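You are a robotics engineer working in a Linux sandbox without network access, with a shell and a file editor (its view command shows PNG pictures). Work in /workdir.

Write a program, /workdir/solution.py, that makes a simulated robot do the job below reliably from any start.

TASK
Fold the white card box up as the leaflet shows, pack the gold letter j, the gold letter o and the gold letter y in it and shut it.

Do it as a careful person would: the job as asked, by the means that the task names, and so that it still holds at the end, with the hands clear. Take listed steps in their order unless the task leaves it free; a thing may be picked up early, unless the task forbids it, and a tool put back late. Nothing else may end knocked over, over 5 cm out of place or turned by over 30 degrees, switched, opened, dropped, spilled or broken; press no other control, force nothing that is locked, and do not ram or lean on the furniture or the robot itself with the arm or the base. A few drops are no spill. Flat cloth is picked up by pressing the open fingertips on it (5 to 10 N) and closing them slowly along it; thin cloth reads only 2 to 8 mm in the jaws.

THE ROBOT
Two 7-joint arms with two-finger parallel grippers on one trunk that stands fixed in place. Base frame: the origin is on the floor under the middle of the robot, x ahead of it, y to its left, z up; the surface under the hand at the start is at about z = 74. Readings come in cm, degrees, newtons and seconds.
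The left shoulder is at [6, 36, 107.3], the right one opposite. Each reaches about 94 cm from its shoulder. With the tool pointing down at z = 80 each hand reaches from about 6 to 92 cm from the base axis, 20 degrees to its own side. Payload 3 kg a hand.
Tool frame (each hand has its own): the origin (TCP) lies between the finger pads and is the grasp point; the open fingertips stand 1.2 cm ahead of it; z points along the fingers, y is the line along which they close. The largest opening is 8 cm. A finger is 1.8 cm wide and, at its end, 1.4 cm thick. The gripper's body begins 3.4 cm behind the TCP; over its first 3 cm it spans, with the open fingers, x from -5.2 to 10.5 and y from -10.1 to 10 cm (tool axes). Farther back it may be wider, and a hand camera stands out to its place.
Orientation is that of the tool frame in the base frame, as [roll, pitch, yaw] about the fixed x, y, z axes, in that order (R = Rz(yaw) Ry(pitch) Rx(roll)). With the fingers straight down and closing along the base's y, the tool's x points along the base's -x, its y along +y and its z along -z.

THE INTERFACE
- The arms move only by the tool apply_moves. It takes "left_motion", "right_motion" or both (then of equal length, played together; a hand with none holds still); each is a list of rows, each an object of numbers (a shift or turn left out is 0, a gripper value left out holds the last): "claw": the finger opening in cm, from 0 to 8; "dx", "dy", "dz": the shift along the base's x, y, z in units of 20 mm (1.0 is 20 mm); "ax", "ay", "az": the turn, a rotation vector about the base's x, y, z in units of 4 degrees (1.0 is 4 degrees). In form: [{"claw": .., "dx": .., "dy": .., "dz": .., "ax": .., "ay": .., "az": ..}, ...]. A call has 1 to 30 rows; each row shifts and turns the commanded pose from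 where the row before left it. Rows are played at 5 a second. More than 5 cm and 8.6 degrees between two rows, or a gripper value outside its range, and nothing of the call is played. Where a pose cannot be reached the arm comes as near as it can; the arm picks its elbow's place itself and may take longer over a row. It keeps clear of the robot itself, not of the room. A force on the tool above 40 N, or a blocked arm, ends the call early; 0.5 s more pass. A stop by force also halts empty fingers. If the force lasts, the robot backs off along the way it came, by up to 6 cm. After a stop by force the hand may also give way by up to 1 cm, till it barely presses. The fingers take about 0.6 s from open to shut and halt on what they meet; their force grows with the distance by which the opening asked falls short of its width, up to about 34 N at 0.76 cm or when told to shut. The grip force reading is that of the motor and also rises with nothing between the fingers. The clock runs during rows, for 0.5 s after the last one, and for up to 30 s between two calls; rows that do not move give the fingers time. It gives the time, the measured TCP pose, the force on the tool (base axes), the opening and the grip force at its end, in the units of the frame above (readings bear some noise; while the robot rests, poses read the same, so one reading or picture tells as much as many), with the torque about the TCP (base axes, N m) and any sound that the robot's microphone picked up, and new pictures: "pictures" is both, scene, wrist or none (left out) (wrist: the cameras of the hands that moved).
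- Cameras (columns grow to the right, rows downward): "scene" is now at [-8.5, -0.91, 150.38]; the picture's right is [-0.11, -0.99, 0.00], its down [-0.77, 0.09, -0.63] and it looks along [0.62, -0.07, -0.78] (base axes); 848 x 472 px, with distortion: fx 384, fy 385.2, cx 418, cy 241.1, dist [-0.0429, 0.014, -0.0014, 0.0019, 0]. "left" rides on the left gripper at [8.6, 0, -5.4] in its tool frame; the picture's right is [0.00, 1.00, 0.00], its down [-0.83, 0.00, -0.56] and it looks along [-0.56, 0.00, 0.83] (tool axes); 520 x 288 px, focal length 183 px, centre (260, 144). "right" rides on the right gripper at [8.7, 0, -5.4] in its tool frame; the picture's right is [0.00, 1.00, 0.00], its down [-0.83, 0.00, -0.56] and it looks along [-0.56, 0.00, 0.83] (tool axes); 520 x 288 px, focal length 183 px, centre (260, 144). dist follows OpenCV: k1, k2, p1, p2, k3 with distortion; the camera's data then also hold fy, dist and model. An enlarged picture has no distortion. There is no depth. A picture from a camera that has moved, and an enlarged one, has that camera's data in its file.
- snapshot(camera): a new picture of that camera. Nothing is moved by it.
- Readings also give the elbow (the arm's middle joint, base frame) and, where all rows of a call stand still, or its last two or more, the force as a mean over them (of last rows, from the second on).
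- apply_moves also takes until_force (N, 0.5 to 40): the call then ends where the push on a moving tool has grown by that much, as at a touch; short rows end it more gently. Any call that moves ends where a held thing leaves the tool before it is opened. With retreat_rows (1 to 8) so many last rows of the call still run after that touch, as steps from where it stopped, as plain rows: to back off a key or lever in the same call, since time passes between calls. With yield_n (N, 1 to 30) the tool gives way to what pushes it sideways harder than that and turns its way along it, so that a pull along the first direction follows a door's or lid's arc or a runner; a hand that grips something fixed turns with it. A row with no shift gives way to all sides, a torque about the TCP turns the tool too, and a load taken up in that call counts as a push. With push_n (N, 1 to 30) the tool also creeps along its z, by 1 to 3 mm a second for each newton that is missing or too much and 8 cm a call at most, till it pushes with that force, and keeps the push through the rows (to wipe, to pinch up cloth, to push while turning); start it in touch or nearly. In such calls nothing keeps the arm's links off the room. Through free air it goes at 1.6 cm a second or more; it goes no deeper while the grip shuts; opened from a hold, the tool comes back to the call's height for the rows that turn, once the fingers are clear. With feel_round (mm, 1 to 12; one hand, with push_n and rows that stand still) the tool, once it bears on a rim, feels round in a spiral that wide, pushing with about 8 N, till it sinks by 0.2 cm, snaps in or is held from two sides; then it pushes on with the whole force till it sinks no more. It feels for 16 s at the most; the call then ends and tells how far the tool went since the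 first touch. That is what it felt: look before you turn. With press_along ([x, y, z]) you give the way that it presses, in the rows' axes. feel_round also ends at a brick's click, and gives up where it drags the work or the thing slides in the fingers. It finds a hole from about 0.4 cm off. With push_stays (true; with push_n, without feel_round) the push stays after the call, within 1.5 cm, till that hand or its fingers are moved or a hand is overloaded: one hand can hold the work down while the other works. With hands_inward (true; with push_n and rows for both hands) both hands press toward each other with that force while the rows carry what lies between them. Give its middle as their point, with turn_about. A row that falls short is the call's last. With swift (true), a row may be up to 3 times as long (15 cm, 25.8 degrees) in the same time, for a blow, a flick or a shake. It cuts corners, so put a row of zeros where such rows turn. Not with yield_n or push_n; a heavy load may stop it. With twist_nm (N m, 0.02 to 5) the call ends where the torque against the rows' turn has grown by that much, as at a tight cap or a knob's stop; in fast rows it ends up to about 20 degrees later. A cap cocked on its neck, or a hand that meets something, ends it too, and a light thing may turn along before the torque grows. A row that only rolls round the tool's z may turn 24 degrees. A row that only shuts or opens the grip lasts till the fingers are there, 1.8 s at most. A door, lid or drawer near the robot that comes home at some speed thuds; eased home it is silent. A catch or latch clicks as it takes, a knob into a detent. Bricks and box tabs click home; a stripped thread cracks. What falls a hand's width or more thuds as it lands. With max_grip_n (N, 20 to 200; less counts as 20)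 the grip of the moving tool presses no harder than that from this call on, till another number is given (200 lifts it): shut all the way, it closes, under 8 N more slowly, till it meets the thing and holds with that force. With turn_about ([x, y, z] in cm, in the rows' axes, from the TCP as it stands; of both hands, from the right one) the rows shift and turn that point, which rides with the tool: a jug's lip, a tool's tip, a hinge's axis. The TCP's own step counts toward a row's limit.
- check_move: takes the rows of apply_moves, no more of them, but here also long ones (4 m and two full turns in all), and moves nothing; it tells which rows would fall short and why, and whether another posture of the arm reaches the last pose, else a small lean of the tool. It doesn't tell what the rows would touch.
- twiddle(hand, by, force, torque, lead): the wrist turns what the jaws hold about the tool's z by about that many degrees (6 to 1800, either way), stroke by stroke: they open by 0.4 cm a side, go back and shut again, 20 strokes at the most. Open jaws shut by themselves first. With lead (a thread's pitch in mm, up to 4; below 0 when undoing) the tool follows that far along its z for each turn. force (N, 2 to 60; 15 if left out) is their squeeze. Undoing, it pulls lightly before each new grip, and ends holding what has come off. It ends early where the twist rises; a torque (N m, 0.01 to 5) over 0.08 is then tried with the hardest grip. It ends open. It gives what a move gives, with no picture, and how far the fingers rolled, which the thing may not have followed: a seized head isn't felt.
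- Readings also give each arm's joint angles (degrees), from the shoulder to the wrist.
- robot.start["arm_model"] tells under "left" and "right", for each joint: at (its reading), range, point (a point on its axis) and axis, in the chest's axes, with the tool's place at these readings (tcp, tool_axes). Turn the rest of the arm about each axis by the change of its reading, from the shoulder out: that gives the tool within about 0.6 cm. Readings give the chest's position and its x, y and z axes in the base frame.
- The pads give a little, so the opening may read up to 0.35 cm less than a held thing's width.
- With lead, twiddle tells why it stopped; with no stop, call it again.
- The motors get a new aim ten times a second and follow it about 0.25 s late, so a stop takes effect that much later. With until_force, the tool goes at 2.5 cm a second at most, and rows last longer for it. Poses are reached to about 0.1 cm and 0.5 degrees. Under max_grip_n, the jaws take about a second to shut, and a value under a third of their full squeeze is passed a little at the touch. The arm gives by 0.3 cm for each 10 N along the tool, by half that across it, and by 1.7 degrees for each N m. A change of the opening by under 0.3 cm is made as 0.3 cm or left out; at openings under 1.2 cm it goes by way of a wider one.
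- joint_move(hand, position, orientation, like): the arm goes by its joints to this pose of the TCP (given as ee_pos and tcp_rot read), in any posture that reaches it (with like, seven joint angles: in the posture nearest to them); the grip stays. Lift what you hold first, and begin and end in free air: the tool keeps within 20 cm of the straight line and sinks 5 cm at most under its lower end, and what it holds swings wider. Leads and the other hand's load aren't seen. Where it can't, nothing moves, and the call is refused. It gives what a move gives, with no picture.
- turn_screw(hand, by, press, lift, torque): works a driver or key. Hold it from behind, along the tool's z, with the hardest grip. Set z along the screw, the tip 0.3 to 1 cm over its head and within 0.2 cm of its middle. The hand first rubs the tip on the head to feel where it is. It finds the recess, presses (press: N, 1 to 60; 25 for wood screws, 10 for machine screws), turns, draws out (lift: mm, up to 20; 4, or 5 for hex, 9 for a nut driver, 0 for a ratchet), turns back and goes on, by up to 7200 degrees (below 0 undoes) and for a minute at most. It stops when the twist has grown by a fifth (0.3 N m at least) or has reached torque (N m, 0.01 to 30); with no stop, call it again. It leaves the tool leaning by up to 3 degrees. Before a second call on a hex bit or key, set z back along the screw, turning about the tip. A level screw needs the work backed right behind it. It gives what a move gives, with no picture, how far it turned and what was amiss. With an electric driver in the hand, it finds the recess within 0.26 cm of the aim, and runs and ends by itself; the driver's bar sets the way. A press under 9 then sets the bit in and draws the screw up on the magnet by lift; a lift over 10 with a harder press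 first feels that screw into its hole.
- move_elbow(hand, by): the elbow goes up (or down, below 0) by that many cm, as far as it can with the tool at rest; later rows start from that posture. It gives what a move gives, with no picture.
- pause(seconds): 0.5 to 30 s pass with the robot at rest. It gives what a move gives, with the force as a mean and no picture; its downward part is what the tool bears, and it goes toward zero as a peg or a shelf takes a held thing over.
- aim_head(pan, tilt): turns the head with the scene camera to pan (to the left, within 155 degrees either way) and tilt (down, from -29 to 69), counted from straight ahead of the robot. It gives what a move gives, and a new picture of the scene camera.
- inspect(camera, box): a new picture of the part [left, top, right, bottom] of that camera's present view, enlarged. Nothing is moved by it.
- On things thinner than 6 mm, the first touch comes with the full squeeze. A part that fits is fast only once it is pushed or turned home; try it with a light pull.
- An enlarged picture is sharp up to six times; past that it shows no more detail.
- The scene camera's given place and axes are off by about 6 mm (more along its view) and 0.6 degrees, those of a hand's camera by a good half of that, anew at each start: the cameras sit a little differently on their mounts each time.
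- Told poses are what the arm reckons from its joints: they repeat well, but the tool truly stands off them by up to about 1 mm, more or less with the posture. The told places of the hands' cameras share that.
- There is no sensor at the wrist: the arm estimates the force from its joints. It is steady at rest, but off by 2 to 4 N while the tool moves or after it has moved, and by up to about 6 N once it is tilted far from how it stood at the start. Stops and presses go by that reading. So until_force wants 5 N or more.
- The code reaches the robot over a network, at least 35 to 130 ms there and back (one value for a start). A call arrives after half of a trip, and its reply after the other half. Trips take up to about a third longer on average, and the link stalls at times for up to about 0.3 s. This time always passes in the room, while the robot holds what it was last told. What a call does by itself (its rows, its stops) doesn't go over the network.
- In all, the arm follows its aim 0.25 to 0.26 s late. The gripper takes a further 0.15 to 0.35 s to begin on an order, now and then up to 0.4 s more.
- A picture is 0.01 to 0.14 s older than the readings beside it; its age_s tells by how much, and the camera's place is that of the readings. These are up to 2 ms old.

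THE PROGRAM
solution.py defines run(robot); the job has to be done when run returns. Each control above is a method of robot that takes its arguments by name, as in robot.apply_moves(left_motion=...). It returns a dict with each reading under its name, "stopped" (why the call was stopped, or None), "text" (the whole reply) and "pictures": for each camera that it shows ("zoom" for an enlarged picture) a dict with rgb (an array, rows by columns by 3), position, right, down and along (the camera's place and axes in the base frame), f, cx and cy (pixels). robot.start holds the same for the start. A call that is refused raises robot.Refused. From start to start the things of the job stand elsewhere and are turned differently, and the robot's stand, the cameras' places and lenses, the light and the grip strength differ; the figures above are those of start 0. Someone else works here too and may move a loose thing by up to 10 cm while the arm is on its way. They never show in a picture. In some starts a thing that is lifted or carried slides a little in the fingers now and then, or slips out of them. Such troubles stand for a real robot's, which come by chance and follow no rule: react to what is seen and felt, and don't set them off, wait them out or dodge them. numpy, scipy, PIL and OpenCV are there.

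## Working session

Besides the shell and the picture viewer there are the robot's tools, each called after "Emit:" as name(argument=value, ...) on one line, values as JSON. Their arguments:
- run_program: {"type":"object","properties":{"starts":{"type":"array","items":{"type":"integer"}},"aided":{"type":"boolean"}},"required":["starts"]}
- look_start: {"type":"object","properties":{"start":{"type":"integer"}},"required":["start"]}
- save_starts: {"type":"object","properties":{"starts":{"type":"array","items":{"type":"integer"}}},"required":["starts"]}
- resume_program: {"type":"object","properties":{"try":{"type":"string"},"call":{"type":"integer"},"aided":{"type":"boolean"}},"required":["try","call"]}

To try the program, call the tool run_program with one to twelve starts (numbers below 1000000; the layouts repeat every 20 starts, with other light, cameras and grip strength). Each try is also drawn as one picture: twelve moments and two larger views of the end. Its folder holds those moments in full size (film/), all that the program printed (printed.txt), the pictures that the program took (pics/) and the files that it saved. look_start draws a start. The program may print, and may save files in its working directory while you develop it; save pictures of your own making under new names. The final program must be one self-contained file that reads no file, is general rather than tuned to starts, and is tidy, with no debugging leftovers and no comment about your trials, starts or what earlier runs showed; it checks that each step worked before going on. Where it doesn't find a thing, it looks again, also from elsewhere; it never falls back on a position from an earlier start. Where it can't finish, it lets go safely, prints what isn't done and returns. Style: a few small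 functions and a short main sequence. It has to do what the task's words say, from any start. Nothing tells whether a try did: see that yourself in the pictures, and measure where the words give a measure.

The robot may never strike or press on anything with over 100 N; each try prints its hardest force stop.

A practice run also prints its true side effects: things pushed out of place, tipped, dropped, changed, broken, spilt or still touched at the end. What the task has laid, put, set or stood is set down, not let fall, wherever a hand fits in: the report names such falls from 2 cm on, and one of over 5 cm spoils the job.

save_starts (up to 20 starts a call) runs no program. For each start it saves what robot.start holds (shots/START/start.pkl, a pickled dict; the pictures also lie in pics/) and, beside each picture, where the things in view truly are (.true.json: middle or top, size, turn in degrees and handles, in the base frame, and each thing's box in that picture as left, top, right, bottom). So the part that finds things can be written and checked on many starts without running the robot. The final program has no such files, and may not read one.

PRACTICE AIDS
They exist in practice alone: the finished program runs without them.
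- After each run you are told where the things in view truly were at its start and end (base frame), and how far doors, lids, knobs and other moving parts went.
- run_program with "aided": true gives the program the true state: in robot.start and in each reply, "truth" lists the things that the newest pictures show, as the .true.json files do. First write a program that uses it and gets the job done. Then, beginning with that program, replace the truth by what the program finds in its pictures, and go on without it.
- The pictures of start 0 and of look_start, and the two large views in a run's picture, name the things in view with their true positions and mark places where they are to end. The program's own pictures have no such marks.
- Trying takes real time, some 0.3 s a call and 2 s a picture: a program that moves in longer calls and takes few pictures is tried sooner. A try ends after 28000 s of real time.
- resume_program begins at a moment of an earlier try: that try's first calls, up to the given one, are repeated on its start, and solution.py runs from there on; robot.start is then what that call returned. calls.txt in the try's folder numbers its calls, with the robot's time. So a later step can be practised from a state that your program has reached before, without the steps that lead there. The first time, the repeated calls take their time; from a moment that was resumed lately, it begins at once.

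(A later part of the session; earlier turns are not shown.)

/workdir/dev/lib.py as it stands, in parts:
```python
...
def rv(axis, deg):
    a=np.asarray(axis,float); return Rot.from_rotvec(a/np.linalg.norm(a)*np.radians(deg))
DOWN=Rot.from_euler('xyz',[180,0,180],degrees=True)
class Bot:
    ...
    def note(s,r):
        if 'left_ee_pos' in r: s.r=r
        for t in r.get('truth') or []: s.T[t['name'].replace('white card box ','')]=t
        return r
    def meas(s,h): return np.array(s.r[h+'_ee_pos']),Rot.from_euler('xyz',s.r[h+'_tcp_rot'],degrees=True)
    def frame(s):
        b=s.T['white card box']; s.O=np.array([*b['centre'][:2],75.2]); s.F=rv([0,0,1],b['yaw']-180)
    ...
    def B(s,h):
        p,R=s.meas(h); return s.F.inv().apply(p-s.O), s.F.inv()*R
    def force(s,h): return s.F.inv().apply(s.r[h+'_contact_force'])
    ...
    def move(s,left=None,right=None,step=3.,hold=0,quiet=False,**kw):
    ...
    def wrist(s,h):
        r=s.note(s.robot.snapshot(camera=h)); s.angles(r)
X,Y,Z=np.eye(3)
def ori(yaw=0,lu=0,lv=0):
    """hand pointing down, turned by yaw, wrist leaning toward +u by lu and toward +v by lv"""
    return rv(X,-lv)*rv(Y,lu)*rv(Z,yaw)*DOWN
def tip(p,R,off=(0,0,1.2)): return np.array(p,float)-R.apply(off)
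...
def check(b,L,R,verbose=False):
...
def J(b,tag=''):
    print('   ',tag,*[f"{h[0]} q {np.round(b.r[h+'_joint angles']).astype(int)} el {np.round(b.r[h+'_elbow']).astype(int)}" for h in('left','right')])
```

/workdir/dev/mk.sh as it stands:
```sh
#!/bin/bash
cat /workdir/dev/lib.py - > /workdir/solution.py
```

Emit:
run_program(starts=[0], aided=true)

```text
start 0: the program ran to its end; ended at 68 s after 39 calls; force stops 0; side effects: none; picture: runs/023_start0/film.png
truly, at the start (base frame, cm): white card box middle [56.5, -11.9, 75.3], turned 177.0 degrees; gold letter j middle [72.7, 12.4, 76.0], turned -86.0 degrees; white card box inside top [56.5, -12.1, 75.5], turned 177.0 degrees; gold letter o middle [58.1, 14.6, 76.0], turned -97.0 degrees; gold letter y middle [49.2, 15.1, 76.0], turned -148.0 degrees; white card box right side middle [45.2, -11.4, 75.3], turned to -0.0 degrees (shut 90.0, open 0.0); white card box right back ear middle [44.7, -22.1, 75.3], turned to 0.0 degrees (shut 90.0, open 0.0); white card box back wall middle [56.0, -22.7, 75.3], turned to -0.0 degrees (shut 90.0, open 0.0); red t-shirt middle [76.0, 37.5, 77.6], its own corners (two of the hem, then the upper outer ends) [[75.6, 45.4, 74.5], [76.4, 38.2, 74.5], [66.2, 32.6, 74.5], [83.7, 43.0, 74.5]], the middle of its top edge [73.7, 29.1, 74.9], 20% lying open; shirt basket middle [75.1, 37.8, 78.0], turned -180.0 degrees; white card box right front ear middle [45.7, -0.6, 75.3], turned to -0.0 degrees (shut 90.0, open 0.0); white card box right lid wing middle [45.3, -32.9, 75.3], turned to 0.0 degrees (shut 90.0, open 0.0); white card box front wall middle [57.0, -1.1, 75.3], turned to -0.0 degrees (shut 90.0, open 0.0); white card box lid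 middle [55.5, -33.0, 75.3], turned to 0.0 degrees (shut 90.0, open 0.0); white card box left side middle [67.8, -12.5, 75.3], turned to -0.0 degrees (shut 90.0, open 0.0); packing board middle [67.2, -15.1, 74.6], turned -93.0 degrees
truly, at the end (base frame, cm): white card box middle [55.1, -12.0, 75.3], turned 178.0 degrees; gold letter j middle [72.7, 12.4, 76.0], turned -86.0 degrees; gold letter o middle [58.1, 14.6, 76.0], turned -97.0 degrees; gold letter y middle [49.2, 15.1, 76.0], turned -148.0 degrees; white card box right side middle [43.8, -11.5, 75.3], turned to -0.0 degrees (shut 90.0, open 0.0); white card box left side middle [66.4, -12.5, 75.3], turned to -0.0 degrees (shut 90.0, open 0.0); packing board middle [67.2, -15.1, 74.6], turned -93.0 degrees; white card box right front ear middle [44.3, -0.8, 75.4], turned to 0.1 degrees (shut 90.0, open 0.0); box leaflet middle [83.3, -15.9, 88.5], turned -93.0 degrees; white card box left front ear middle [66.9, -1.7, 75.3], turned to 0.0 degrees (shut 90.0, open 0.0); white card box left back ear middle [66.0, -23.2, 75.4], turned to 0.0 degrees (shut 90.0, open 0.0); white card box right back ear middle [43.4, -22.3, 75.4], turned to 0.1 degrees (shut 90.0, open 0.0); white card box front wall middle [55.6, -1.2, 75.3], turned to 0.0 degrees (shut 90.0, open 0.0); white card box back wall middle [54.7, -22.8, 75.3], turned to 0.0 degrees (shut 90.0, open 0.0); white card box wall top middle [55.7, 1.8, 75.3], turned to -0.0 degrees (shut 90.0, open 0.0); white card box inner wall middle [55.8, 4.8, 75.3], turned to -0.0 degrees (shut 90.0, open 0.0)
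truly, parts that move: white card box right side turns from 90 (shut) to 0 (open) degrees: -0 at the start, -0 to -0 on the way, -0 at the end; white card box right back ear turns from 90 (shut) to 0 (open) degrees: 0 at the start, 0 to 0.1 on the way, 0.1 at the end; white card box back wall turns from 90 (shut) to 0 (open) degrees: -0 at the start, -0 to -0 on the way, 0 at the end; white card box right front ear turns from 90 (shut) to 0 (open) degrees: -0 at the start, -0 to 0.1 on the way, 0.1 at the end; white card box right lid wing turns from 90 (shut) to 0 (open) degrees: 0 at the start, 0 to 0 on the way, 0 at the end; white card box front wall turns from 90 (shut) to 0 (open) degrees: -0 at the start, -0 to -0 on the way, 0 at the end; white card box lid turns from 90 (shut) to 0 (open) degrees: 0 at the start, 0 to 0 on the way, 0 at the end; white card box left side turns from 90 (shut) to 0 (open) degrees: -0 at the start, -0 to 0.3 on the way, -0 at the end
   SHORT left [ 0.89 10.31  5.99]
   SHORT right [-5.61 -1.24  6.23]
   STOP  ['left hand out of reach, approached as far as the arm can: row 12 (row 12: the arm would meet the other arm; short by 0.4 cm and 0.0 degrees)']
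[11] left at [-4.33 -0.07  1.65] err [ 0.07 -0.06  0.66] 0.4deg F [-2.43  0.47 11.8 ] gap 8.0
board 0.25932146054482885 edge 13.076322427942538 [-1.18  1.54  1.  ]
[21] right at [13.42  0.07  1.52] err [0.04 0.07 0.03] 0.3deg F [-0.03  0.5   1.  ] gap 4.0
[25] right at [12.29  0.04  4.57] err [ 0.03  0.04 -0.01] 0.3deg F [-0.87  1.26  0.5 ] gap 4.0
     [([55.0, -12.0, 75.3], 178.0, 0)]
[27] right at [10.04  0.1   5.3 ] err [-0.03  0.1   0.02] 0.1deg F [-0.29  1.69  0.6 ] gap 4.0
     [([55.1, -12.0, 75.3], 178.0, 0)]
   SHORT left [ 0.02 -0.09  0.67]
[36] right at [4.08 0.08 1.59] err [-0.    0.02  0.68] 0.1deg F [-1.86  1.   16.5 ] gap 7.97
   SHORT left [-1.33 -0.07  0.  ]
board 0.32932146054483624 edge 14.32931958244762 [-1.17 -0.56 -0.8 ]
   SHORT left [-0.56 -0.08  0.  ]
[45] left at [-15.2   -0.08   1.56] err [-0.56 -0.08  0.  ] 0.2deg F [-1.27 -0.67 -0.8 ] gap 4.0
   SHORT left [-1.67 -0.07 -3.09]
[49] left at [-15.19  -0.07   1.56] err [-1.67 -0.07 -3.09] 0.2deg F [-1.27 -0.67 -0.9 ] gap 4.0
     [([55.1, -12.0, 75.3], 178.0, 0)]
   SHORT left [-3.86 -0.07 -3.79]
[50] left at [-15.19  -0.07   1.56] err [-3.86 -0.07 -3.79] 11.9deg F [-1.27 -0.67 -0.8 ] gap 4.0
   STOP  ['left hand out of reach, approached as far as the arm can: row 1 (row 1: the arm would meet the other arm; short by 0.4 cm and 1.0 degrees)']
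     [([55.1, -12.0, 75.3], 178.0, 0)]
   SHORT right [0.   0.12 0.73]
     [([55.1, -12.0, 75.3], 178.0, 0)]
[60] left at [-10.09   0.04   4.98] err [-0.03  0.04 -0.08] 0.6deg F [-1.06 -0.76 -1.4 ] gap 6.0
[60] right at [10.13 -0.08  5.  ] err [ 0.07 -0.08 -0.06] 0.7deg F [-0.34  0.78  1.3 ] gap 6.0
     [([55.1, -12.0, 75.3], 178.0, 0)]
[65] left at [-6.57 -0.01  3.64] err [ 0.   -0.01 -0.06] 0.5deg F [-0.28 -2.32  0.8 ] gap 6.0
[65] right at [ 6.51 -0.04  3.84] err [ 0.03 -0.04 -0.05] 0.2deg F [-1.52  0.42  0.5 ] gap 6.0
     [([55.1, -12.0, 75.3], 178.0, 0)]
     [([55.1, -12.0, 75.3], 178.0, 0)]
```

```bash
cd /workdir; cat >> dev/lib.py <<'E'
def ready(b,drop=16):
    O,F=b.O,b.F; b.O=np.zeros(3); b.F=Rot.identity()
    b.move(left=([48,22,100],DOWN,8),right=([48,-26,100],DOWN,8),step=4,quiet=True); b.O,b.F=O,F
    for h in('left','right'): b.note(b.robot.move_elbow(hand=h,by=-drop))
    J(b)
def brief(t):
    if 'every row' in t: return 'ok'
    return ' | '.join(f"{h[0]}{r} {w[:22]} {d}" for h,r,w,d in re.findall(r'(left|right) hand would fall short:.*?row (\d+)[^(]*\((?:row \d+: )?(?:the arm )?([^;]*);[^\d]*([\d.]+)',t,re.S)) or t[:300]
E
cat <<'E' | dev/mk.sh
def run(robot):
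    b=Bot(robot); b.frame(); ready(b)
    first=True
    for x,y,a in ((56.5,-12,0),(68,-19.8,6),(43,-17.3,0),(47,-5.7,-6)):
        b.O=np.array([x,y,75.2]); b.F=rv(Z,a); out=[]
        for yl,ll,yr,lr in ((0,0,0,0),(0,0,90,0),(0,0,180,0),(0,0,180,12),(0,-12,0,-8),(0,-20,0,-8),(-90,0,0,-8)):
            R1,R2=ori(yl,ll),ori(yr,lr)
            mid=ori(yr/2)
            ur=4 if yr else 15
            L=[([-22,10,10],R1),([-22,5,5],R1),([-22,0,1.3],R1),([ur,0,1.3],R1)]
            R=[([10,-15,10],mid),([ur,0,5],R2),([ur,0,1.3],R2)]
            t=check(b,L,R)
            if first: print(t); first=False
            out.append(f'{yl},{ll},{yr},{lr}: '+brief(t))
        print(x,y,*out,sep='\n   ')
E
```

```text
(no output)
```

Emit:
run_program(starts=[0], aided=true)

```text
start 0: the program ran to its end; ended at 9 s after 31 calls; force stops 0; side effects: none; picture: runs/024_start0/film.png
truly, at the start (base frame, cm): white card box middle [56.5, -11.9, 75.3], turned 177.0 degrees; gold letter j middle [72.7, 12.4, 76.0], turned -86.0 degrees; white card box inside top [56.5, -12.1, 75.5], turned 177.0 degrees; gold letter o middle [58.1, 14.6, 76.0], turned -97.0 degrees; gold letter y middle [49.2, 15.1, 76.0], turned -148.0 degrees; white card box right side middle [45.2, -11.4, 75.3], turned to -0.0 degrees (shut 90.0, open 0.0); white card box right back ear middle [44.7, -22.1, 75.3], turned to 0.0 degrees (shut 90.0, open 0.0); white card box back wall middle [56.0, -22.7, 75.3], turned to -0.0 degrees (shut 90.0, open 0.0); red t-shirt middle [76.0, 37.5, 77.6], its own corners (two of the hem, then the upper outer ends) [[75.6, 45.4, 74.5], [76.4, 38.2, 74.5], [66.2, 32.6, 74.5], [83.7, 43.0, 74.5]], the middle of its top edge [73.7, 29.1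, 74.9], 20% lying open; shirt basket middle [75.1, 37.8, 78.0], turned -180.0 degrees; white card box right front ear middle [45.7, -0.6, 75.3], turned to -0.0 degrees (shut 90.0, open 0.0); white card box right lid wing middle [45.3, -32.9, 75.3], turned to 0.0 degrees (shut 90.0, open 0.0); white card box front wall middle [57.0, -1.1, 75.3], turned to -0.0 degrees (shut 90.0, open 0.0); white card box lid middle [55.5, -33.0, 75.3], turned to 0.0 degrees (shut 90.0, open 0.0); white card box left side middle [67.8, -12.5, 75.3], turned to -0.0 degrees (shut 90.0, open 0.0); packing board middle [67.2, -15.1, 74.6], turned -93.0 degrees
truly, at the end (base frame, cm): white card box middle [56.5, -11.9, 75.3], turned 177.0 degrees; gold letter j middle [72.7, 12.4, 76.0], turned -86.0 degrees; white card box inside top [56.5, -12.1, 75.5], turned 177.0 degrees; gold letter o middle [58.1, 14.6, 76.0], turned -97.0 degrees; gold letter y middle [49.2, 15.1, 76.0], turned -148.0 degrees; white card box right back ear middle [44.7, -22.1, 75.3], turned to 0.0 degrees (shut 90.0, open 0.0); white card box right lid wing middle [45.3, -32.9, 75.3], turned to 0.0 degrees (shut 90.0, open 0.0); white card box back wall middle [56.0, -22.7, 75.3], turned to -0.0 degrees (shut 90.0, open 0.0); white card box lid middle [55.5, -33.0, 75.3], turned to 0.0 degrees (shut 90.0, open 0.0); white card box right side middle [45.2, -11.4, 75.3], turned to -0.0 degrees (shut 90.0, open 0.0); white card box lid flap middle [55.0, -42.8, 75.3], turned to 0.0 degrees (shut 90.0, open 0.0); white card box left lid wing middle [65.7, -33.8, 75.3], turned to 0.0 degrees (shut 90.0, open 0.0); white card box left back ear middle [67.3, -23.2, 75.3], turned to 0.0 degrees (shut 90.0, open 0.0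); white card box inner wall middle [57.3, 4.8, 75.3], turned to -0.0 degrees (shut 90.0, open 0.0); white card box wall top middle [57.2, 1.9, 75.3], turned to -0.0 degrees (shut 90.0, open 0.0); white card box right front ear middle [45.7, -0.6, 75.3], turned to -0.0 degrees (shut 90.0, open 0.0)
truly, parts that move: white card box right side turns from 90 (shut) to 0 (open) degrees: -0 at the start, -0 to -0 on the way, -0 at the end; white card box right back ear turns from 90 (shut) to 0 (open) degrees: 0 at the start, 0 to 0 on the way, 0 at the end; white card box back wall turns from 90 (shut) to 0 (open) degrees: -0 at the start, -0 to -0 on the way, -0 at the end; white card box right front ear turns from 90 (shut) to 0 (open) degrees: -0 at the start, -0 to -0 on the way, -0 at the end; white card box right lid wing turns from 90 (shut) to 0 (open) degrees: 0 at the start, 0 to 0 on the way, 0 at the end; white card box front wall turns from 90 (shut) to 0 (open) degrees: -0 at the start, -0 to -0 on the way, -0 at the end; white card box lid turns from 90 (shut) to 0 (open) degrees: 0 at the start, 0 to 0 on the way, 0 at the end; white card box left side turns from 90 (shut) to 0 (open) degrees: -0 at the start, -0 to -0 on the way, -0 at the end
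     l q [-66 -62  74 139  60  78 -25] el [  2   8 124] r q [ 96 -62 -73 141 -60  78  57] el [ 16 -62 124]
left hand would fall short: row 4 (row 4: the arm would meet the other arm; short by 21.2 cm and 0.0 degrees; no clear posture reaches the last pose from here; it does with the tool turned by [-21.0, -21.0, 0.0] degrees about the base axes)
56.5
   -12
   0,0,0,0: l4 would meet the other a 21.2
   0,0,90,0: l4 would meet the other a 19.4
   0,0,180,0: l4 would meet the other a 19.4
   0,0,180,12: l4 would meet the other a 15.7
   0,-12,0,-8: l4 would meet the other a 19.5
   0,-20,0,-8: l4 would meet the other a 17.1
   -90,0,0,-8: l4 would meet the other a 23.7
68
   -19.8
   0,0,0,0: l4 would meet the other a 30.9
   0,0,90,0: l4 would meet the other a 23.2
   0,0,180,0: l4 would meet the other a 23.2
   0,0,180,12: l4 would meet the other a 20.5
   0,-12,0,-8: l4 would meet the other a 26.2
   0,-20,0,-8: l4 would meet the other a 23.1
   -90,0,0,-8: l4 would meet the other a 30.8
43
   -17.3
   0,0,0,0: l4 would meet the other a 19.4
   0,0,90,0: l4 would meet the other a 17.1
   0,0,180,0: l4 would meet the other a 17.1
   0,0,180,12: l4 would meet the other a 14.2
   0,-12,0,-8: l4 would meet the other a 17.1
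   0,-20,0,-8: l4 would meet the other a 14.9
   -90,0,0,-8: l4 would meet the other a 20.8
47
   -5.7
   0,0,0,0: l4 would meet the other a 17.9
   0,0,90,0: l4 would meet the other a 13.9
   0,0,180,0: l4 would meet the other a 14.1
   0,0,180,12: l4 would meet the other a 12.3
   0,-12,0,-8: l4 would meet the other a 15.5
   0,-20,0,-8: l4 would meet the other a 12.7
   -90,0,0,-8: l4 would meet the other a 19.4
```

```bash
cd /workdir
cat > dev/kin.py <<'E'
import numpy as np,pickle,sys
sys.path.insert(0,'/workdir/dev')
from lib import *
S=pickle.load(open('/workdir/shots/0/start.pkl','rb')); M=S['arm_model']; C=np.array([0,0,107.32])
def fk(h,q):
    m=M[h]; R=np.eye(3); t=C.copy(); P=[];A=[]
    for i in range(7):
        p=np.array(m['point'][i]); a=np.array(m['axis'][i]); a=a/np.linalg.norm(a)
        P.append(R@p+t); A.append(R@a)
        Ri=Rot.from_rotvec(a*np.radians(q[i]-m['at'][i])).as_matrix()
        t=t+R@(p-Ri@p); R=R@Ri
    return R@np.array(m['tcp'])+t, Rot.from_matrix(R@np.array(m['tool_axes']).T), np.array(P),np.array(A)
def swivel(h,P):
    s,e,w=P[0],P[3],P[4]; n=(w-s)/np.linalg.norm(w-s); up=Z-n*(Z@n); up/=np.linalg.norm(up); side=np.cross(up,n)*(1 if h=='left' else -1)
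    return np.degrees(np.arctan2((e-s)@side,(e-s)@up))
def ik(h,q,p,R,sw=None,n=60):
    q=np.array(q,float)
    for _ in range(n):
        p0,R0,P,A=fk(h,q)
        e=np.r_[(p-p0)/30,(R*R0.inv()).as_rotvec()]; Jm=np.vstack([np.cross(A,p0-P).T/30,A.T])
        if sw is not None:
            s0=swivel(h,P); g=[(swivel(h,fk(h,q+.1*np.eye(7)[i])[2])-s0)/.1 for i in range(7)]
            e=np.r_[e,np.radians(sw-s0)*.5]; Jm=np.vstack([Jm,np.array(g)*.5])
        if np.linalg.norm(e)<1e-4: break
        e*=min(1,.1/np.linalg.norm(e))
        q+=np.degrees(Jm.T@np.linalg.solve(Jm@Jm.T+1e-4*np.eye(len(e)),e))
    return q,np.linalg.norm(e)
if __name__=='__main__':
    for h,q,p in(('left',[-7,67,65,111,-71,60,89],[50,16,98]),('right',[-29,77,67,89,-81,64,60],[50,-30,98])):
        f=fk(h,q); print(h,f[0],f[2][3],swivel(h,f[2]))
        for sw in (None,40,50,60):
            q2,e=ik(h,q,np.array(p,float),DOWN,sw); f=fk(h,q2); print('  ',np.round(q2),round(e,4),f[2][3],round(swivel(h,f[2])))
E
python3 dev/kin.py
```

```text
left [ 40.61 -11.16  78.31] [ 37.13  32.29 116.47] 57.606700711976536
   [-65.  53.  98. 133. -57.  71.  65.] 0.0 [ 23.71  55.02 127.09] 55
   [-68.  39.  97. 135. -45.  60.  57.] 0.0 [ 20.57  50.61 132.63] 40
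   [-66.  48.  97. 134. -53.  67.  62.] 0.0 [ 22.64  53.66 129.17] 50
   [-65.  58.  98. 133. -60.  74.  66.] 0.0 [ 24.58  56.02 125.22] 60
right [ 71.93 -12.2   78.73] [ 37.25 -44.64 111.29] 64.92108195476109
   [-88.  61. 103. 140. -62.  76.  52.] 0.0 [ 15.18 -62.39 124.23] 63
   [-95.  40. 105. 142. -45.  60.  41.] 0.0 [ 12.32 -55.1  133.05] 40
   [-91.  49. 103. 141. -53.  66.  46.] 0.0 [ 13.52 -58.75 129.51] 50
   [-88.  58. 103. 140. -60.  74.  51.] 0.0 [ 14.8  -61.7  125.45] 60
```

```bash
cd /workdir; python3 - <<'E'
s=open('/workdir/dev/lib.py').read()
a=s.index('def ready'); b=s.index('def brief')
s=s[:a]+'''READY={'left':([50,16,98],[-65,53,98,133,-57,71,65]),'right':([50,-30,98],[-89,54,103,140,-57,70,49])}
def ready(b,hands=('right','left')):
    for h in hands:
        b.note(b.robot.joint_move(hand=h,position=READY[h][0],orientation=[180,0,180],like=READY[h][1])); b.cmd[h]=b.meas(h)
'''+s[b:]
open('/workdir/dev/lib.py','w').write(s)
E
cat <<'E' | dev/mk.sh
def run(robot):
    b=Bot(robot); b.frame(); ready(b); J(b)
    for x,y,a in ((56.5,-12,0),(68,-19.8,6),(62.8,-24.3,4),(43,-17.3,0),(47,-5.7,-6)):
        b.O=np.array([x,y,75.2]); b.F=rv(Z,a); out=[]
        for yl,ll,yr,lr in ((0,0,90,0),(0,0,180,0),(0,0,180,12),(0,-12,0,-8),(0,-20,0,-8),(0,-20,0,10)):
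            R1,R2=ori(yl,ll),ori(yr,lr)
            mid=ori(yr/2)
            ur=4 if yr else 15
            L=[([-22,10,10],R1),([-22,5,5],R1),([-22,0,1.3],R1),([ur,0,1.3],R1)]
            R=[([10,-15,10],mid),([ur,0,5],R2),([ur,0,1.3],R2)]
            t=check(b,L,R)
            out.append(f'{yl},{ll},{yr},{lr}: '+brief(t).replace('would meet the other a','X'))
        print(x,y,*out,sep='; ')
E
```

```text
(no output)
```

Emit:
run_program(starts=[0], aided=true)

```text
start 0: the program ran to its end; ended at 9 s after 32 calls; force stops 0; side effects: none; picture: runs/025_start0/film.png
truly, at the start (base frame, cm): white card box middle [56.5, -11.9, 75.3], turned 177.0 degrees; gold letter j middle [72.7, 12.4, 76.0], turned -86.0 degrees; white card box inside top [56.5, -12.1, 75.5], turned 177.0 degrees; gold letter o middle [58.1, 14.6, 76.0], turned -97.0 degrees; gold letter y middle [49.2, 15.1, 76.0], turned -148.0 degrees; white card box right side middle [45.2, -11.4, 75.3], turned to -0.0 degrees (shut 90.0, open 0.0); white card box right back ear middle [44.7, -22.1, 75.3], turned to 0.0 degrees (shut 90.0, open 0.0); white card box back wall middle [56.0, -22.7, 75.3], turned to -0.0 degrees (shut 90.0, open 0.0); red t-shirt middle [76.0, 37.5, 77.6], its own corners (two of the hem, then the upper outer ends) [[75.6, 45.4, 74.5], [76.4, 38.2, 74.5], [66.2, 32.6, 74.5], [83.7, 43.0, 74.5]], the middle of its top edge [73.7, 29.1, 74.9], 20% lying open; shirt basket middle [75.1, 37.8, 78.0], turned -180.0 degrees; white card box right front ear middle [45.7, -0.6, 75.3], turned to -0.0 degrees (shut 90.0, open 0.0); white card box right lid wing middle [45.3, -32.9, 75.3], turned to 0.0 degrees (shut 90.0, open 0.0); white card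 box front wall middle [57.0, -1.1, 75.3], turned to -0.0 degrees (shut 90.0, open 0.0); white card box lid middle [55.5, -33.0, 75.3], turned to 0.0 degrees (shut 90.0, open 0.0); white card box left side middle [67.8, -12.5, 75.3], turned to -0.0 degrees (shut 90.0, open 0.0); packing board middle [67.2, -15.1, 74.6], turned -93.0 degrees
truly, at the end (base frame, cm): white card box middle [56.5, -11.9, 75.3], turned 177.0 degrees; gold letter j middle [72.7, 12.4, 76.0], turned -86.0 degrees; white card box inside top [56.5, -12.1, 75.5], turned 177.0 degrees; gold letter o middle [58.1, 14.6, 76.0], turned -97.0 degrees; gold letter y middle [49.2, 15.1, 76.0], turned -148.0 degrees; white card box right lid wing middle [45.3, -32.9, 75.3], turned to 0.0 degrees (shut 90.0, open 0.0); white card box lid middle [55.5, -33.0, 75.3], turned to 0.0 degrees (shut 90.0, open 0.0); white card box right back ear middle [44.7, -22.1, 75.3], turned to 0.0 degrees (shut 90.0, open 0.0); white card box back wall middle [56.0, -22.7, 75.3], turned to -0.0 degrees (shut 90.0, open 0.0); white card box inner wall middle [57.3, 4.8, 75.3], turned to -0.0 degrees (shut 90.0, open 0.0); white card box lid flap middle [55.0, -42.8, 75.3], turned to 0.0 degrees (shut 90.0, open 0.0); white card box wall top middle [57.2, 1.9, 75.3], turned to -0.0 degrees (shut 90.0, open 0.0); white card box left lid wing middle [65.7, -33.8, 75.3], turned to 0.0 degrees (shut 90.0, open 0.0); white card box right front ear middle [45.7, -0.6, 75.3], turned to -0.0 degrees (shut 90.0, open 0.0); white card box front wall middle [57.0, -1.1, 75.3], turned to -0.0 degrees (shut 90.0, open 0.0); white card box left back ear middle [67.3, -23.2, 75.3], turned to 0.0 degrees (shut 90.0, open 0.0)
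truly, parts that move: white card box right side turns from 90 (shut) to 0 (open) degrees: -0 at the start, -0 to -0 on the way, -0 at the end; white card box right back ear turns from 90 (shut) to 0 (open) degrees: 0 at the start, 0 to 0 on the way, 0 at the end; white card box back wall turns from 90 (shut) to 0 (open) degrees: -0 at the start, -0 to -0 on the way, -0 at the end; white card box right front ear turns from 90 (shut) to 0 (open) degrees: -0 at the start, -0 to -0 on the way, -0 at the end; white card box right lid wing turns from 90 (shut) to 0 (open) degrees: 0 at the start, 0 to 0 on the way, 0 at the end; white card box front wall turns from 90 (shut) to 0 (open) degrees: -0 at the start, -0 to -0 on the way, -0 at the end; white card box lid turns from 90 (shut) to 0 (open) degrees: 0 at the start, 0 to 0 on the way, 0 at the end; white card box left side turns from 90 (shut) to 0 (open) degrees: -0 at the start, -0 to -0 on the way, -0 at the end
     l q [-66  50  98 133 -55  69  64] el [ 23  54 128] r q [-90  52 103 140 -56  69  48] el [ 14 -60 128]
56.5; -12; 0,0,90,0: l4 X 19.2; 0,0,180,0: l4 X 19.2; 0,0,180,12: l4 X 15.8; 0,-12,0,-8: l4 X 19.7; 0,-20,0,-8: l4 X 17.1; 0,-20,0,10: l4 X 11.0
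68; -19.8; 0,0,90,0: l4 X 23.2; 0,0,180,0: l4 X 23.0; 0,0,180,12: l4 X 20.6; 0,-12,0,-8: l4 X 26.5; 0,-20,0,-8: l4 X 23.1; 0,-20,0,10: l2 X 1.3 | r2 is stretched 3.5
62.8; -24.3; 0,0,90,0: l4 X 22.2; 0,0,180,0: l4 X 22.1; 0,0,180,12: l4 X 18.7; 0,-12,0,-8: l4 X 22.7; 0,-20,0,-8: l4 X 19.9; 0,-20,0,10: l4 X 16.8
43; -17.3; 0,0,90,0: l4 X 17.1; 0,0,180,0: l4 X 17.1; 0,0,180,12: l4 X 14.4; 0,-12,0,-8: l4 X 16.9; 0,-20,0,-8: l4 X 14.3; 0,-20,0,10: l4 X 9.8
47; -5.7; 0,0,90,0: l4 X 14.2; 0,0,180,0: l4 X 14.1; 0,0,180,12: l4 X 12.3; 0,-12,0,-8: l4 X 15.5; 0,-20,0,-8: l4 X 13.0; 0,-20,0,10: l4 X 8.8
```

```bash
cd /workdir; cat > dev/coll.py <<'E'
from kin import *
def line(a,b,r,n=None):
    n=n or max(2,int(np.linalg.norm(b-a)/2.5)+1); return np.c_[np.linspace(a,b,n),np.full(n,r)]
def boxpts(lo,hi,r=.8):
    ax=[np.linspace(l+r,h-r,max(2,int((h-l)/2)+1)) for l,h in zip(lo,hi)]
    g=np.stack(np.meshgrid(*ax),-1).reshape(-1,3); return np.c_[g,np.full(len(g),r)]
HAND=np.vstack([boxpts((-2,-10.2,-6),(2,10.2,-3.4)),boxpts((-3,-10.2,-10),(3,10.2,-6)),boxpts((-5.2,-3,-9.7),(-2,3,-5.5)),boxpts((8,-1.35,-8.3),(10.8,1.35,-5)),boxpts((3,-1,-11),(9,1,-8))])
PAR=dict(s=1,rf=5.5,rb=3.5,ob=7.5,rw=5,r6=5,r7=4.5,margin=2)
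def spheres(h,q,par=PAR,gap=8):
    p,R,P,A=fk(h,q); w=P[4]; d=A[4]*np.sign(A[4]@(w-P[3])); y=A[5]*par['s']; z=R.apply(Z); f=p-z*20.7
    arm=np.vstack([line(P[0],P[2],6.5),line(P[2],P[3],6.5),line(P[3]-A[3]*6,P[3]+A[3]*6,6),line(P[3],w-d*28,6),line(w-d*28,w-d*20,par['rf']),line(w-d*20+y*3,w-d*8+y*par['ob'],par['rb']),line(w-d*8+y*par['ob'],w+y*par['ob'],par['rb']+1),
      line(w+y*4,w-y*1,par['rw']),line(w,f,par['r6']),line(f-z*2,f+z*8,par['r7'])])
    H=np.vstack([HAND]+[boxpts((-.9,s*(gap/2+.7)-.8,-3),(.9,s*(gap/2+.7)+.8,1.2)) for s in(-1,1)])
    return np.vstack([arm,np.c_[p+R.apply(H[:,:3]),H[:,3]]]),len(arm)
def clear(ql,qr,par=PAR,gl=8,gr=8,who=False):
    a,na=spheres('left',ql,par,gl); b,nb=spheres('right',qr,par,gr)
    D=np.linalg.norm(a[:,None,:3]-b[None,:,:3],axis=2)-a[:,3,None]-b[None,:,3]
    if who:
        i,j=np.unravel_index(D.argmin(),D.shape); return D.min(),('a' if i<na else 'h')+('a' if j<nb else 'h')
    return D.min()
Q0={h:ik(h,READY[h][1],np.array(READY[h][0],float),DOWN)[0] for h in READY}
if __name__=='__main__':
    data={(56.5,-12,0):[19.2,19.2,15.8,19.7,17.1,11],(68,-19.8,6):[23.2,23,20.6,26.5,23.1,None],(62.8,-24.3,4):[22.2,22.1,18.7,22.7,19.9,16.8],(43,-17.3,0):[17.1,17.1,14.4,16.9,14.3,9.8],(47,-5.7,-6):[14.2,14.1,12.3,15.5,13,8.8]}
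    cases=[]
    for (x,y,a),D in data.items():
        O=np.array([x,y,75.2]);F=rv(Z,a)
        for (yl,ll,yr,lr),d in zip(((0,0,90,0),(0,0,180,0),(0,0,180,12),(0,-12,0,-8),(0,-20,0,-8),(0,-20,0,10)),D):
            if d is None: continue
            ur=4 if yr else 15
            ql=ik('left',Q0['left'],O+F.apply([ur-d,0,1.3]),F*ori(yl,ll))[0]
            qr=ik('right',Q0['right'],O+F.apply([10,-15,10]),F*ori(yr/2))[0]; qr=ik('right',qr,O+F.apply([ur,0,1.3]),F*ori(yr,lr))[0]
            cases.append((ql,qr))
    for s in(1,-1):
        print(s,*['%.1f%s'%clear(*c,dict(PAR,s=s),who=True) for c in cases])
E
cd dev; python3 coll.py
```

```text
1 0.7aa 0.7aa 0.9aa 0.9aa 1.1aa -1.3hh -0.7aa -0.8aa -0.2aa 0.9aa 0.4aa -0.2aa -0.3aa -0.3aa -1.1aa -0.9aa 1.7aa -0.0aa -0.0aa 1.1aa 1.1aa 0.4hh -1.3hh -1.1hh 0.6aa 1.1aa 0.3hh -0.2hh -1.3hh
-1 3.8hh 6.7aa 6.6aa 4.3hh 2.8hh -1.3hh 6.9aa 6.8aa 7.9aa 5.1aa 5.3aa 6.6aa 6.6aa 6.9aa 7.2hh 5.5hh 4.4hh 1.7hh 5.7aa 5.4hh 1.5hh 0.4hh -1.3hh -1.1hh 3.7hh 3.3hh 0.3hh -0.2hh -1.3hh
```

```bash
cd /workdir
cat > dev/st_sides.py <<'E'
def pin(b,h,u,v,R,G=8,press=.8,low=(.9,0,1.2)):
    P=lambda z:(tip([u,v,z],R,low),R,G)
    b.move(**{h:P(.8)},quiet=True)
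    b.move(**{h:P(-.6)},until_force=6,step=.15,quiet=True)
    p=b.B(h)[0]
    b.move(**{h:(p-[0,0,press],R)},step=.3,hold=1)
def lift_side(b,h,s,G=8):
    l0=-7 if s>0 else -1
    def P(u,z,lean=l0):
        R=ori(0,s*lean,0)
        return (tip([s*u,-s,z],R,(s*.9,0,1.2)),R,G)
    b.move(**{h:P(14.7,.5)},quiet=True)
    b.move(**{h:P(14.7,-.6)},until_force=6,step=.15,quiet=True)
    z=b.B(h)[0][2]-P(0,0)[0][2]
    b.move(**{h:P(14.7,z)},quiet=True)
    b.move(**{h:P(13,z)},until_force=5,step=.1,quiet=True)
    e=s*(b.B(h)[0][0]-P(0,0)[0][0]); print('board',z,'edge',e,b.force(h))
    r=5.35-.55
    b.move(**{h:P(e-.55,z)},step=.2,hold=1)
    b.move(**{h:[P(e-5.35+r*np.cos(t),z+r*np.sin(t)) for t in np.radians([4,8,12,17,22,28,34,40])]},step=.3,hold=1)
    b.wrist(h)
    b.move(**{h:[P(e-2.7,z+3.6,4),P(e-4.1,z+4,10)]},step=.4,hold=1)
    b.wrist(h)
    b.move(**{h:[P(e+.5,z+4,l0)]},step=1,quiet=True)
def sides(b,dbg=True):
    RL=ori(-90,0,20); RR=ori(90,0,-20); RF=ori(0,-7)
    b.move(left=([-4,6,7],RL,8),right=([14,-1,9],RF,8),quiet=True)
    pin(b,'left',-4,5,RL)
    lift_side(b,'right',1)
    b.move(left=[([-4,6,9],RL),([-15.6,1,6],ori(0,0))],right=[([14,-1,9],RF),([7,-8,10],ori(45),8),([3,-6,6],RR,8)],quiet=True)
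    pin(b,'right',3,-5,RR)
    lift_side(b,'left',-1)
    b.move(right=[([3,-6,9],RR),([7,-8,10],ori(45),8),([14,0,9],RF,6)],quiet=True)
    G=6
    def P(s,u,z,lean):
        R=ori(0,s*lean,0)
        return (tip([s*u,0,z],R,(s*.9,0,1.2)),R,G)
    def both(L,**k): return b.move(left=[P(-1,u,z,ln) for u,z,ln,lf in L],right=[P(1,u,z,lf) for u,z,ln,lf in L],**k)
    both([(14,5,4,-5),(14,2,4,-5)],quiet=True); b.wrist('right')
    both([(12.5,2.3,6,0),(11,3.3,10,3),(9,4,20,8)],step=.5,hold=2)
    if dbg: b.wrist('right')
    r=4.6
    arc=lambda a,ln,lf:(8.65+r*np.cos(np.radians(a))+.15*np.sin(np.radians(a)),.15+r*np.sin(np.radians(a))-.15*np.cos(np.radians(a)),ln,lf)
    both([arc(100,24,12),arc(110,26,16),arc(120,28,20),arc(130,30,22),arc(141,32,24)],step=.5,hold=10)
    if dbg: b.wrist('right')
    both([arc(120,28,20),(9,6.5,20,10),(13,9,10,0)],step=1,quiet=True)
    if dbg: b.wrist('right')
E
cat dev/st_sides.py - <<'E' | dev/mk.sh
def run(robot):
    b=Bot(robot); b.frame(); ready(b)
    sides(b)
E
```

```text
(no output)
```

Emit:
run_program(starts=[0], aided=true)

```text
start 0: the program ran to its end; ended at 73 s after 39 calls; force stops 0; side effects: none; picture: runs/026_start0/film.png
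truly, at the start (base frame, cm): white card box middle [56.5, -11.9, 75.3], turned 177.0 degrees; gold letter j middle [72.7, 12.4, 76.0], turned -86.0 degrees; white card box inside top [56.5, -12.1, 75.5], turned 177.0 degrees; gold letter o middle [58.1, 14.6, 76.0], turned -97.0 degrees; gold letter y middle [49.2, 15.1, 76.0], turned -148.0 degrees; white card box right side middle [45.2, -11.4, 75.3], turned to -0.0 degrees (shut 90.0, open 0.0); white card box right back ear middle [44.7, -22.1, 75.3], turned to 0.0 degrees (shut 90.0, open 0.0); white card box back wall middle [56.0, -22.7, 75.3], turned to -0.0 degrees (shut 90.0, open 0.0); red t-shirt middle [76.0, 37.5, 77.6], its own corners (two of the hem, then the upper outer ends) [[75.6, 45.4, 74.5], [76.4, 38.2, 74.5], [66.2, 32.6, 74.5], [83.7, 43.0, 74.5]], the middle of its top edge [73.7, 29.1, 74.9], 20% lying open; shirt basket middle [75.1, 37.8, 78.0], turned -180.0 degrees; white card box right front ear middle [45.7, -0.6, 75.3], turned to -0.0 degrees (shut 90.0, open 0.0); white card box right lid wing middle [45.3, -32.9, 75.3], turned to 0.0 degrees (shut 90.0, open 0.0); white card box front wall middle [57.0, -1.1, 75.3], turned to -0.0 degrees (shut 90.0, open 0.0); white card box lid middle [55.5, -33.0, 75.3], turned to 0.0 degrees (shut 90.0, open 0.0); white card box left side middle [67.8, -12.5, 75.3], turned to -0.0 degrees (shut 90.0, open 0.0); packing board middle [67.2, -15.1, 74.6], turned -93.0 degrees
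truly, at the end (base frame, cm): white card box middle [55.1, -11.8, 75.3], turned 177.0 degrees; gold letter j middle [72.7, 12.4, 76.0], turned -86.0 degrees; white card box inside top [55.1, -12.0, 75.5], turned 177.0 degrees; gold letter o middle [58.1, 14.6, 76.0], turned -97.0 degrees; gold letter y middle [49.2, 15.1, 76.0], turned -148.0 degrees; white card box right side middle [43.8, -11.2, 75.3], turned to 0.0 degrees (shut 90.0, open 0.0); white card box left side middle [66.4, -12.4, 75.4], turned to 0.1 degrees (shut 90.0, open 0.0); packing board middle [67.2, -15.1, 74.6], turned -93.0 degrees; box leaflet middle [82.8, -15.9, 88.5], turned -93.0 degrees; white card box right back ear middle [43.2, -22.0, 75.4], turned to 0.1 degrees (shut 90.0, open 0.0); white card box right front ear middle [44.4, -0.5, 75.4], turned to 0.0 degrees (shut 90.0, open 0.0); white card box left front ear middle [67.0, -1.7, 75.4], turned to 0.0 degrees (shut 90.0, open 0.0); white card box left back ear middle [65.8, -23.2, 75.4], turned to 0.1 degrees (shut 90.0, open 0.0); white card box back wall middle [54.5, -22.7, 75.3], turned to 0.0 degrees (shut 90.0, open 0.0); white card box front wall middle [55.7, -1.0, 75.3], turned to 0.0 degrees (shut 90.0, open 0.0); white card box wall top middle [55.8, 2.0, 75.4], turned to -0.0 degrees (shut 90.0, open 0.0)
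truly, parts that move: white card box right side turns from 90 (shut) to 0 (open) degrees: -0 at the start, -0 to -0 on the way, 0 at the end; white card box right back ear turns from 90 (shut) to 0 (open) degrees: 0 at the start, 0 to 0.1 on the way, 0.1 at the end; white card box back wall turns from 90 (shut) to 0 (open) degrees: -0 at the start, -0 to 0.1 on the way, 0 at the end; white card box right front ear turns from 90 (shut) to 0 (open) degrees: -0 at the start, -0 to -0 on the way, 0 at the end; white card box right lid wing turns from 90 (shut) to 0 (open) degrees: 0 at the start, 0 to 0 on the way, 0 at the end; white card box front wall turns from 90 (shut) to 0 (open) degrees: -0 at the start, -0 to -0 on the way, 0 at the end; white card box lid turns from 90 (shut) to 0 (open) degrees: 0 at the start, -0.1 to 0 on the way, -0 at the end; white card box left side turns from 90 (shut) to 0 (open) degrees: -0 at the start, -0 to 0.2 on the way, 0.1 at the end
[15] left at [-4.    4.68  1.73] err [ 0.   -0.01  0.77] 0.2deg F [-4.12  4.19 16.8 ] gap 8.0
board 0.13926220896577823 edge 13.057859013125537 [-0.55  0.97  0.7 ]
[24] right at [13.32 -0.88  1.44] err [0.07 0.12 0.  ] 0.2deg F [-1.66  1.01  0.3 ] gap 8.0
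[28] right at [12.18 -0.88  4.46] err [ 0.05  0.12 -0.07] 0.2deg F [-0.98 -0.35  0.6 ] gap 8.0
     [([55.0, -11.8, 75.3], 177.0, 0)]
[30] right at [10.07 -0.86  5.12] err [ 0.02  0.14 -0.04] 0.2deg F [-1.09  1.65  1.1 ] gap 8.0
     [([55.0, -11.9, 75.3], 177.0, 0)]
   SHORT left [0.03 0.04 0.77]
[40] right at [ 3.02 -4.37  1.83] err [0.02 0.01 0.76] 0.2deg F [-6.13 -1.42 19.3 ] gap 7.99
board 0.30447560001877116 edge 13.007971100630627 [-1.35  0.83  1.1 ]
[49] left at [-13.39   0.85   1.53] err [-0.06 -0.15  0.01] 0.1deg F [-2.06  1.09  0.7 ] gap 8.0
[53] left at [-12.24   0.89   4.57] err [-0.03 -0.11 -0.04] 0.1deg F [-0.6  -0.03 -0.2 ] gap 8.0
     [([55.1, -11.9, 75.3], 177.0, 0)]
[55] left at [-9.98  0.86  5.32] err [ 0.02 -0.14 -0.01] 0.3deg F [-0.27 -0.61  0.6 ] gap 8.0
     [([55.1, -11.9, 75.3], 177.0, 0)]
   SHORT right [ 0.06 -0.01  0.72]
     [([55.1, -11.8, 75.3], 177.0, 0)]
[65] left at [-10.27  -0.12   4.81] err [-0.01 -0.12 -0.01] 0.3deg F [-1.08 -2.26 -0.1 ] gap 6.0
[65] right at [10.03  0.02  5.06] err [-0.03  0.02 -0.  ] 0.5deg F [-0.68  1.57  1.  ] gap 6.0
     [([55.1, -11.8, 75.3], 177.0, 0)]
[70] left at [-6.51 -0.13  3.74] err [ 0.06 -0.13  0.04] 0.2deg F [-0.93 -1.35  0.3 ] gap 6.0
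[70] right at [6.5  0.06 3.93] err [0.02 0.06 0.04] 0.4deg F [-1.47 -0.58  2.2 ] gap 6.0
     [([55.1, -11.8, 75.3], 177.0, 0)]
     [([55.1, -11.8, 75.3], 177.0, 0)]
```

```bash
cd /workdir
python3 - <<'E'
s=open('/workdir/dev/st_sides.py').read()
s=s.replace("""    p=b.B(h)[0]
    b.move(**{h:(p-[0,0,press],R)},step=.3,hold=1)""","""    b.move(**{h:b.B(h)},push_n=25,push_stays=True,press_along=[0,0,-1],hold=6)""")
open('/workdir/dev/st_sides.py','w').write(s)
E
cat dev/st_sides.py - <<'E' | dev/mk.sh
def run(robot):
    b=Bot(robot); b.frame(); ready(b)
    sides(b)
E
```

```text
(no output)
```

Emit:
run_program(starts=[0], aided=true)

```text
start 0: the program ran to its end; ended at 71 s after 39 calls; force stops 0; side effects: none; picture: runs/027_start0/film.png
truly, at the start (base frame, cm): white card box middle [56.5, -11.9, 75.3], turned 177.0 degrees; gold letter j middle [72.7, 12.4, 76.0], turned -86.0 degrees; white card box inside top [56.5, -12.1, 75.5], turned 177.0 degrees; gold letter o middle [58.1, 14.6, 76.0], turned -97.0 degrees; gold letter y middle [49.2, 15.1, 76.0], turned -148.0 degrees; white card box right side middle [45.2, -11.4, 75.3], turned to -0.0 degrees (shut 90.0, open 0.0); white card box right back ear middle [44.7, -22.1, 75.3], turned to 0.0 degrees (shut 90.0, open 0.0); white card box back wall middle [56.0, -22.7, 75.3], turned to -0.0 degrees (shut 90.0, open 0.0); red t-shirt middle [76.0, 37.5, 77.6], its own corners (two of the hem, then the upper outer ends) [[75.6, 45.4, 74.5], [76.4, 38.2, 74.5], [66.2, 32.6, 74.5], [83.7, 43.0, 74.5]], the middle of its top edge [73.7, 29.1, 74.9], 20% lying open; shirt basket middle [75.1, 37.8, 78.0], turned -180.0 degrees; white card box right front ear middle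 [45.7, -0.6, 75.3], turned to -0.0 degrees (shut 90.0, open 0.0); white card box right lid wing middle [45.3, -32.9, 75.3], turned to 0.0 degrees (shut 90.0, open 0.0); white card box front wall middle [57.0, -1.1, 75.3], turned to -0.0 degrees (shut 90.0, open 0.0); white card box lid middle [55.5, -33.0, 75.3], turned to 0.0 degrees (shut 90.0, open 0.0); white card box left side middle [67.8, -12.5, 75.3], turned to -0.0 degrees (shut 90.0, open 0.0); packing board middle [67.2, -15.1, 74.6], turned -93.0 degrees
truly, at the end (base frame, cm): white card box middle [56.6, -12.0, 75.3], turned 177.0 degrees; gold letter j middle [72.7, 12.4, 76.0], turned -86.0 degrees; white card box inside top [56.5, -12.2, 75.5], turned 177.0 degrees; gold letter o middle [58.1, 14.6, 76.0], turned -97.0 degrees; gold letter y middle [49.2, 15.1, 76.0], turned -148.0 degrees; white card box left side middle [67.9, -12.6, 75.4], turned to 0.1 degrees (shut 90.0, open 0.0); white card box right side middle [45.3, -11.3, 75.4], turned to 0.9 degrees (shut 90.0, open 0.0); packing board middle [67.2, -15.1, 74.6], turned -93.0 degrees; box leaflet middle [82.8, -15.9, 88.5], turned -93.0 degrees; white card box left front ear middle [68.5, -1.9, 75.4], turned to 0.0 degrees (shut 90.0, open 0.0); white card box right front ear middle [45.9, -0.6, 75.4], turned to 0.0 degrees (shut 90.0, open 0.0); white card box right back ear middle [44.7, -22.1, 75.4], turned to 0.1 degrees (shut 90.0, open 0.0); white card box left back ear middle [67.2, -23.4, 75.4], turned to 0.1 degrees (shut 90.0, open 0.0); white card box front wall middle [57.2, -1.2, 75.4], turned to 0.0 degrees (shut 90.0, open 0.0); white card box back wall middle [55.9, -22.8, 75.4], turned to 0.0 degrees (shut 90.0,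 open 0.0); white card box wall top middle [57.4, 1.8, 75.4], turned to -0.0 degrees (shut 90.0, open 0.0)
truly, parts that move: white card box right side turns from 90 (shut) to 0 (open) degrees: -0 at the start, -0 to 0.9 on the way, 0.9 at the end; white card box right back ear turns from 90 (shut) to 0 (open) degrees: 0 at the start, 0 to 0.1 on the way, 0.1 at the end; white card box back wall turns from 90 (shut) to 0 (open) degrees: -0 at the start, -0 to 0.1 on the way, 0 at the end; white card box right front ear turns from 90 (shut) to 0 (open) degrees: -0 at the start, -0 to -0 on the way, 0 at the end; white card box right lid wing turns from 90 (shut) to 0 (open) degrees: 0 at the start, 0 to 0 on the way, 0 at the end; white card box front wall turns from 90 (shut) to 0 (open) degrees: -0 at the start, -0 to -0 on the way, 0 at the end; white card box lid turns from 90 (shut) to 0 (open) degrees: 0 at the start, -0.1 to 0 on the way, -0.1 at the end; white card box left side turns from 90 (shut) to 0 (open) degrees: -0 at the start, -0 to 1.3 on the way, 0.1 at the end
[15] left at [-3.96  4.66  1.72] err [ 0.01 -0.01 -0.05] 0.3deg F [-5.5   5.62 24.6 ] gap 8.0
board 0.13926220896577823 edge 14.052782567281726 [-0.87  1.36  2.3 ]
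[23] right at [14.69 -1.1   1.55] err [ 0.44 -0.1   0.11] 0.4deg F [10.09  0.53  0.6 ] gap 8.0
[27] right at [13.13 -0.97  4.52] err [ 0.    0.03 -0.01] 0.2deg F [-1.4   0.03  0.5 ] gap 8.0
     [([56.4, -12.0, 75.3], 177.0, 0)]
[29] right at [11.07 -0.96  5.18] err [0.02 0.04 0.02] 0.3deg F [-1.4   1.93  1.5 ] gap 8.0
     [([56.4, -12.0, 75.3], 177.0, 0)]
   SHORT left [-0.01  0.   -1.21]
[40] right at [ 3.01 -4.54  1.78] err [ 0.01  0.01 -0.05] 0.1deg F [-4.78 -2.35 24.3 ] gap 8.0
board 0.03447560001877514 edge 13.971365690056883 [-0.2  -0.01  0.  ]
[48] left at [-14.77   0.93   1.28] err [-0.47 -0.07  0.03] 0.5deg F [-10.99   1.43   3.1 ] gap 7.97
[52] left at [-13.14   1.     4.32] err [ 0.04  0.   -0.02] 0.5deg F [-2.37 -0.62 -0.6 ] gap 8.0
    rs=1 [([56.6, -12.0, 75.3], 177.0, 0)]
[54] left at [-10.98   1.03   5.06] err [-0.01  0.03  0.  ] 0.4deg F [-1.91  0.1  -0.6 ] gap 8.0
    rs=1 [([56.6, -12.0, 75.3], 177.0, 0)]
   SHORT right [ 0.07 -0.04 -1.02]
    rs=1 [([56.6, -12.0, 75.3], 177.0, 0)]
[64] left at [-10.12   0.01   4.76] err [ 0.13  0.01 -0.06] 0.3deg F [-0.93 -1.45  1.3 ] gap 6.0
[64] right at [9.99 0.   5.05] err [-0.06  0.   -0.01] 0.3deg F [-0.63  0.57 -0.4 ] gap 6.0
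    rs=1 [([56.6, -12.0, 75.3], 177.0, 0)]
[68] left at [-6.48  0.    3.64] err [ 0.09  0.   -0.06] 0.5deg F [-2.12 -1.51 -0.5 ] gap 6.0
[68] right at [6.38 0.08 3.86] err [-0.1   0.08 -0.03] 0.3deg F [-1.52  2.22  1.3 ] gap 6.0
    rs=1 [([56.6, -12.0, 75.3], 177.0, 0)]
    rs=1 [([56.6, -12.0, 75.3], 177.0, 0)]
```

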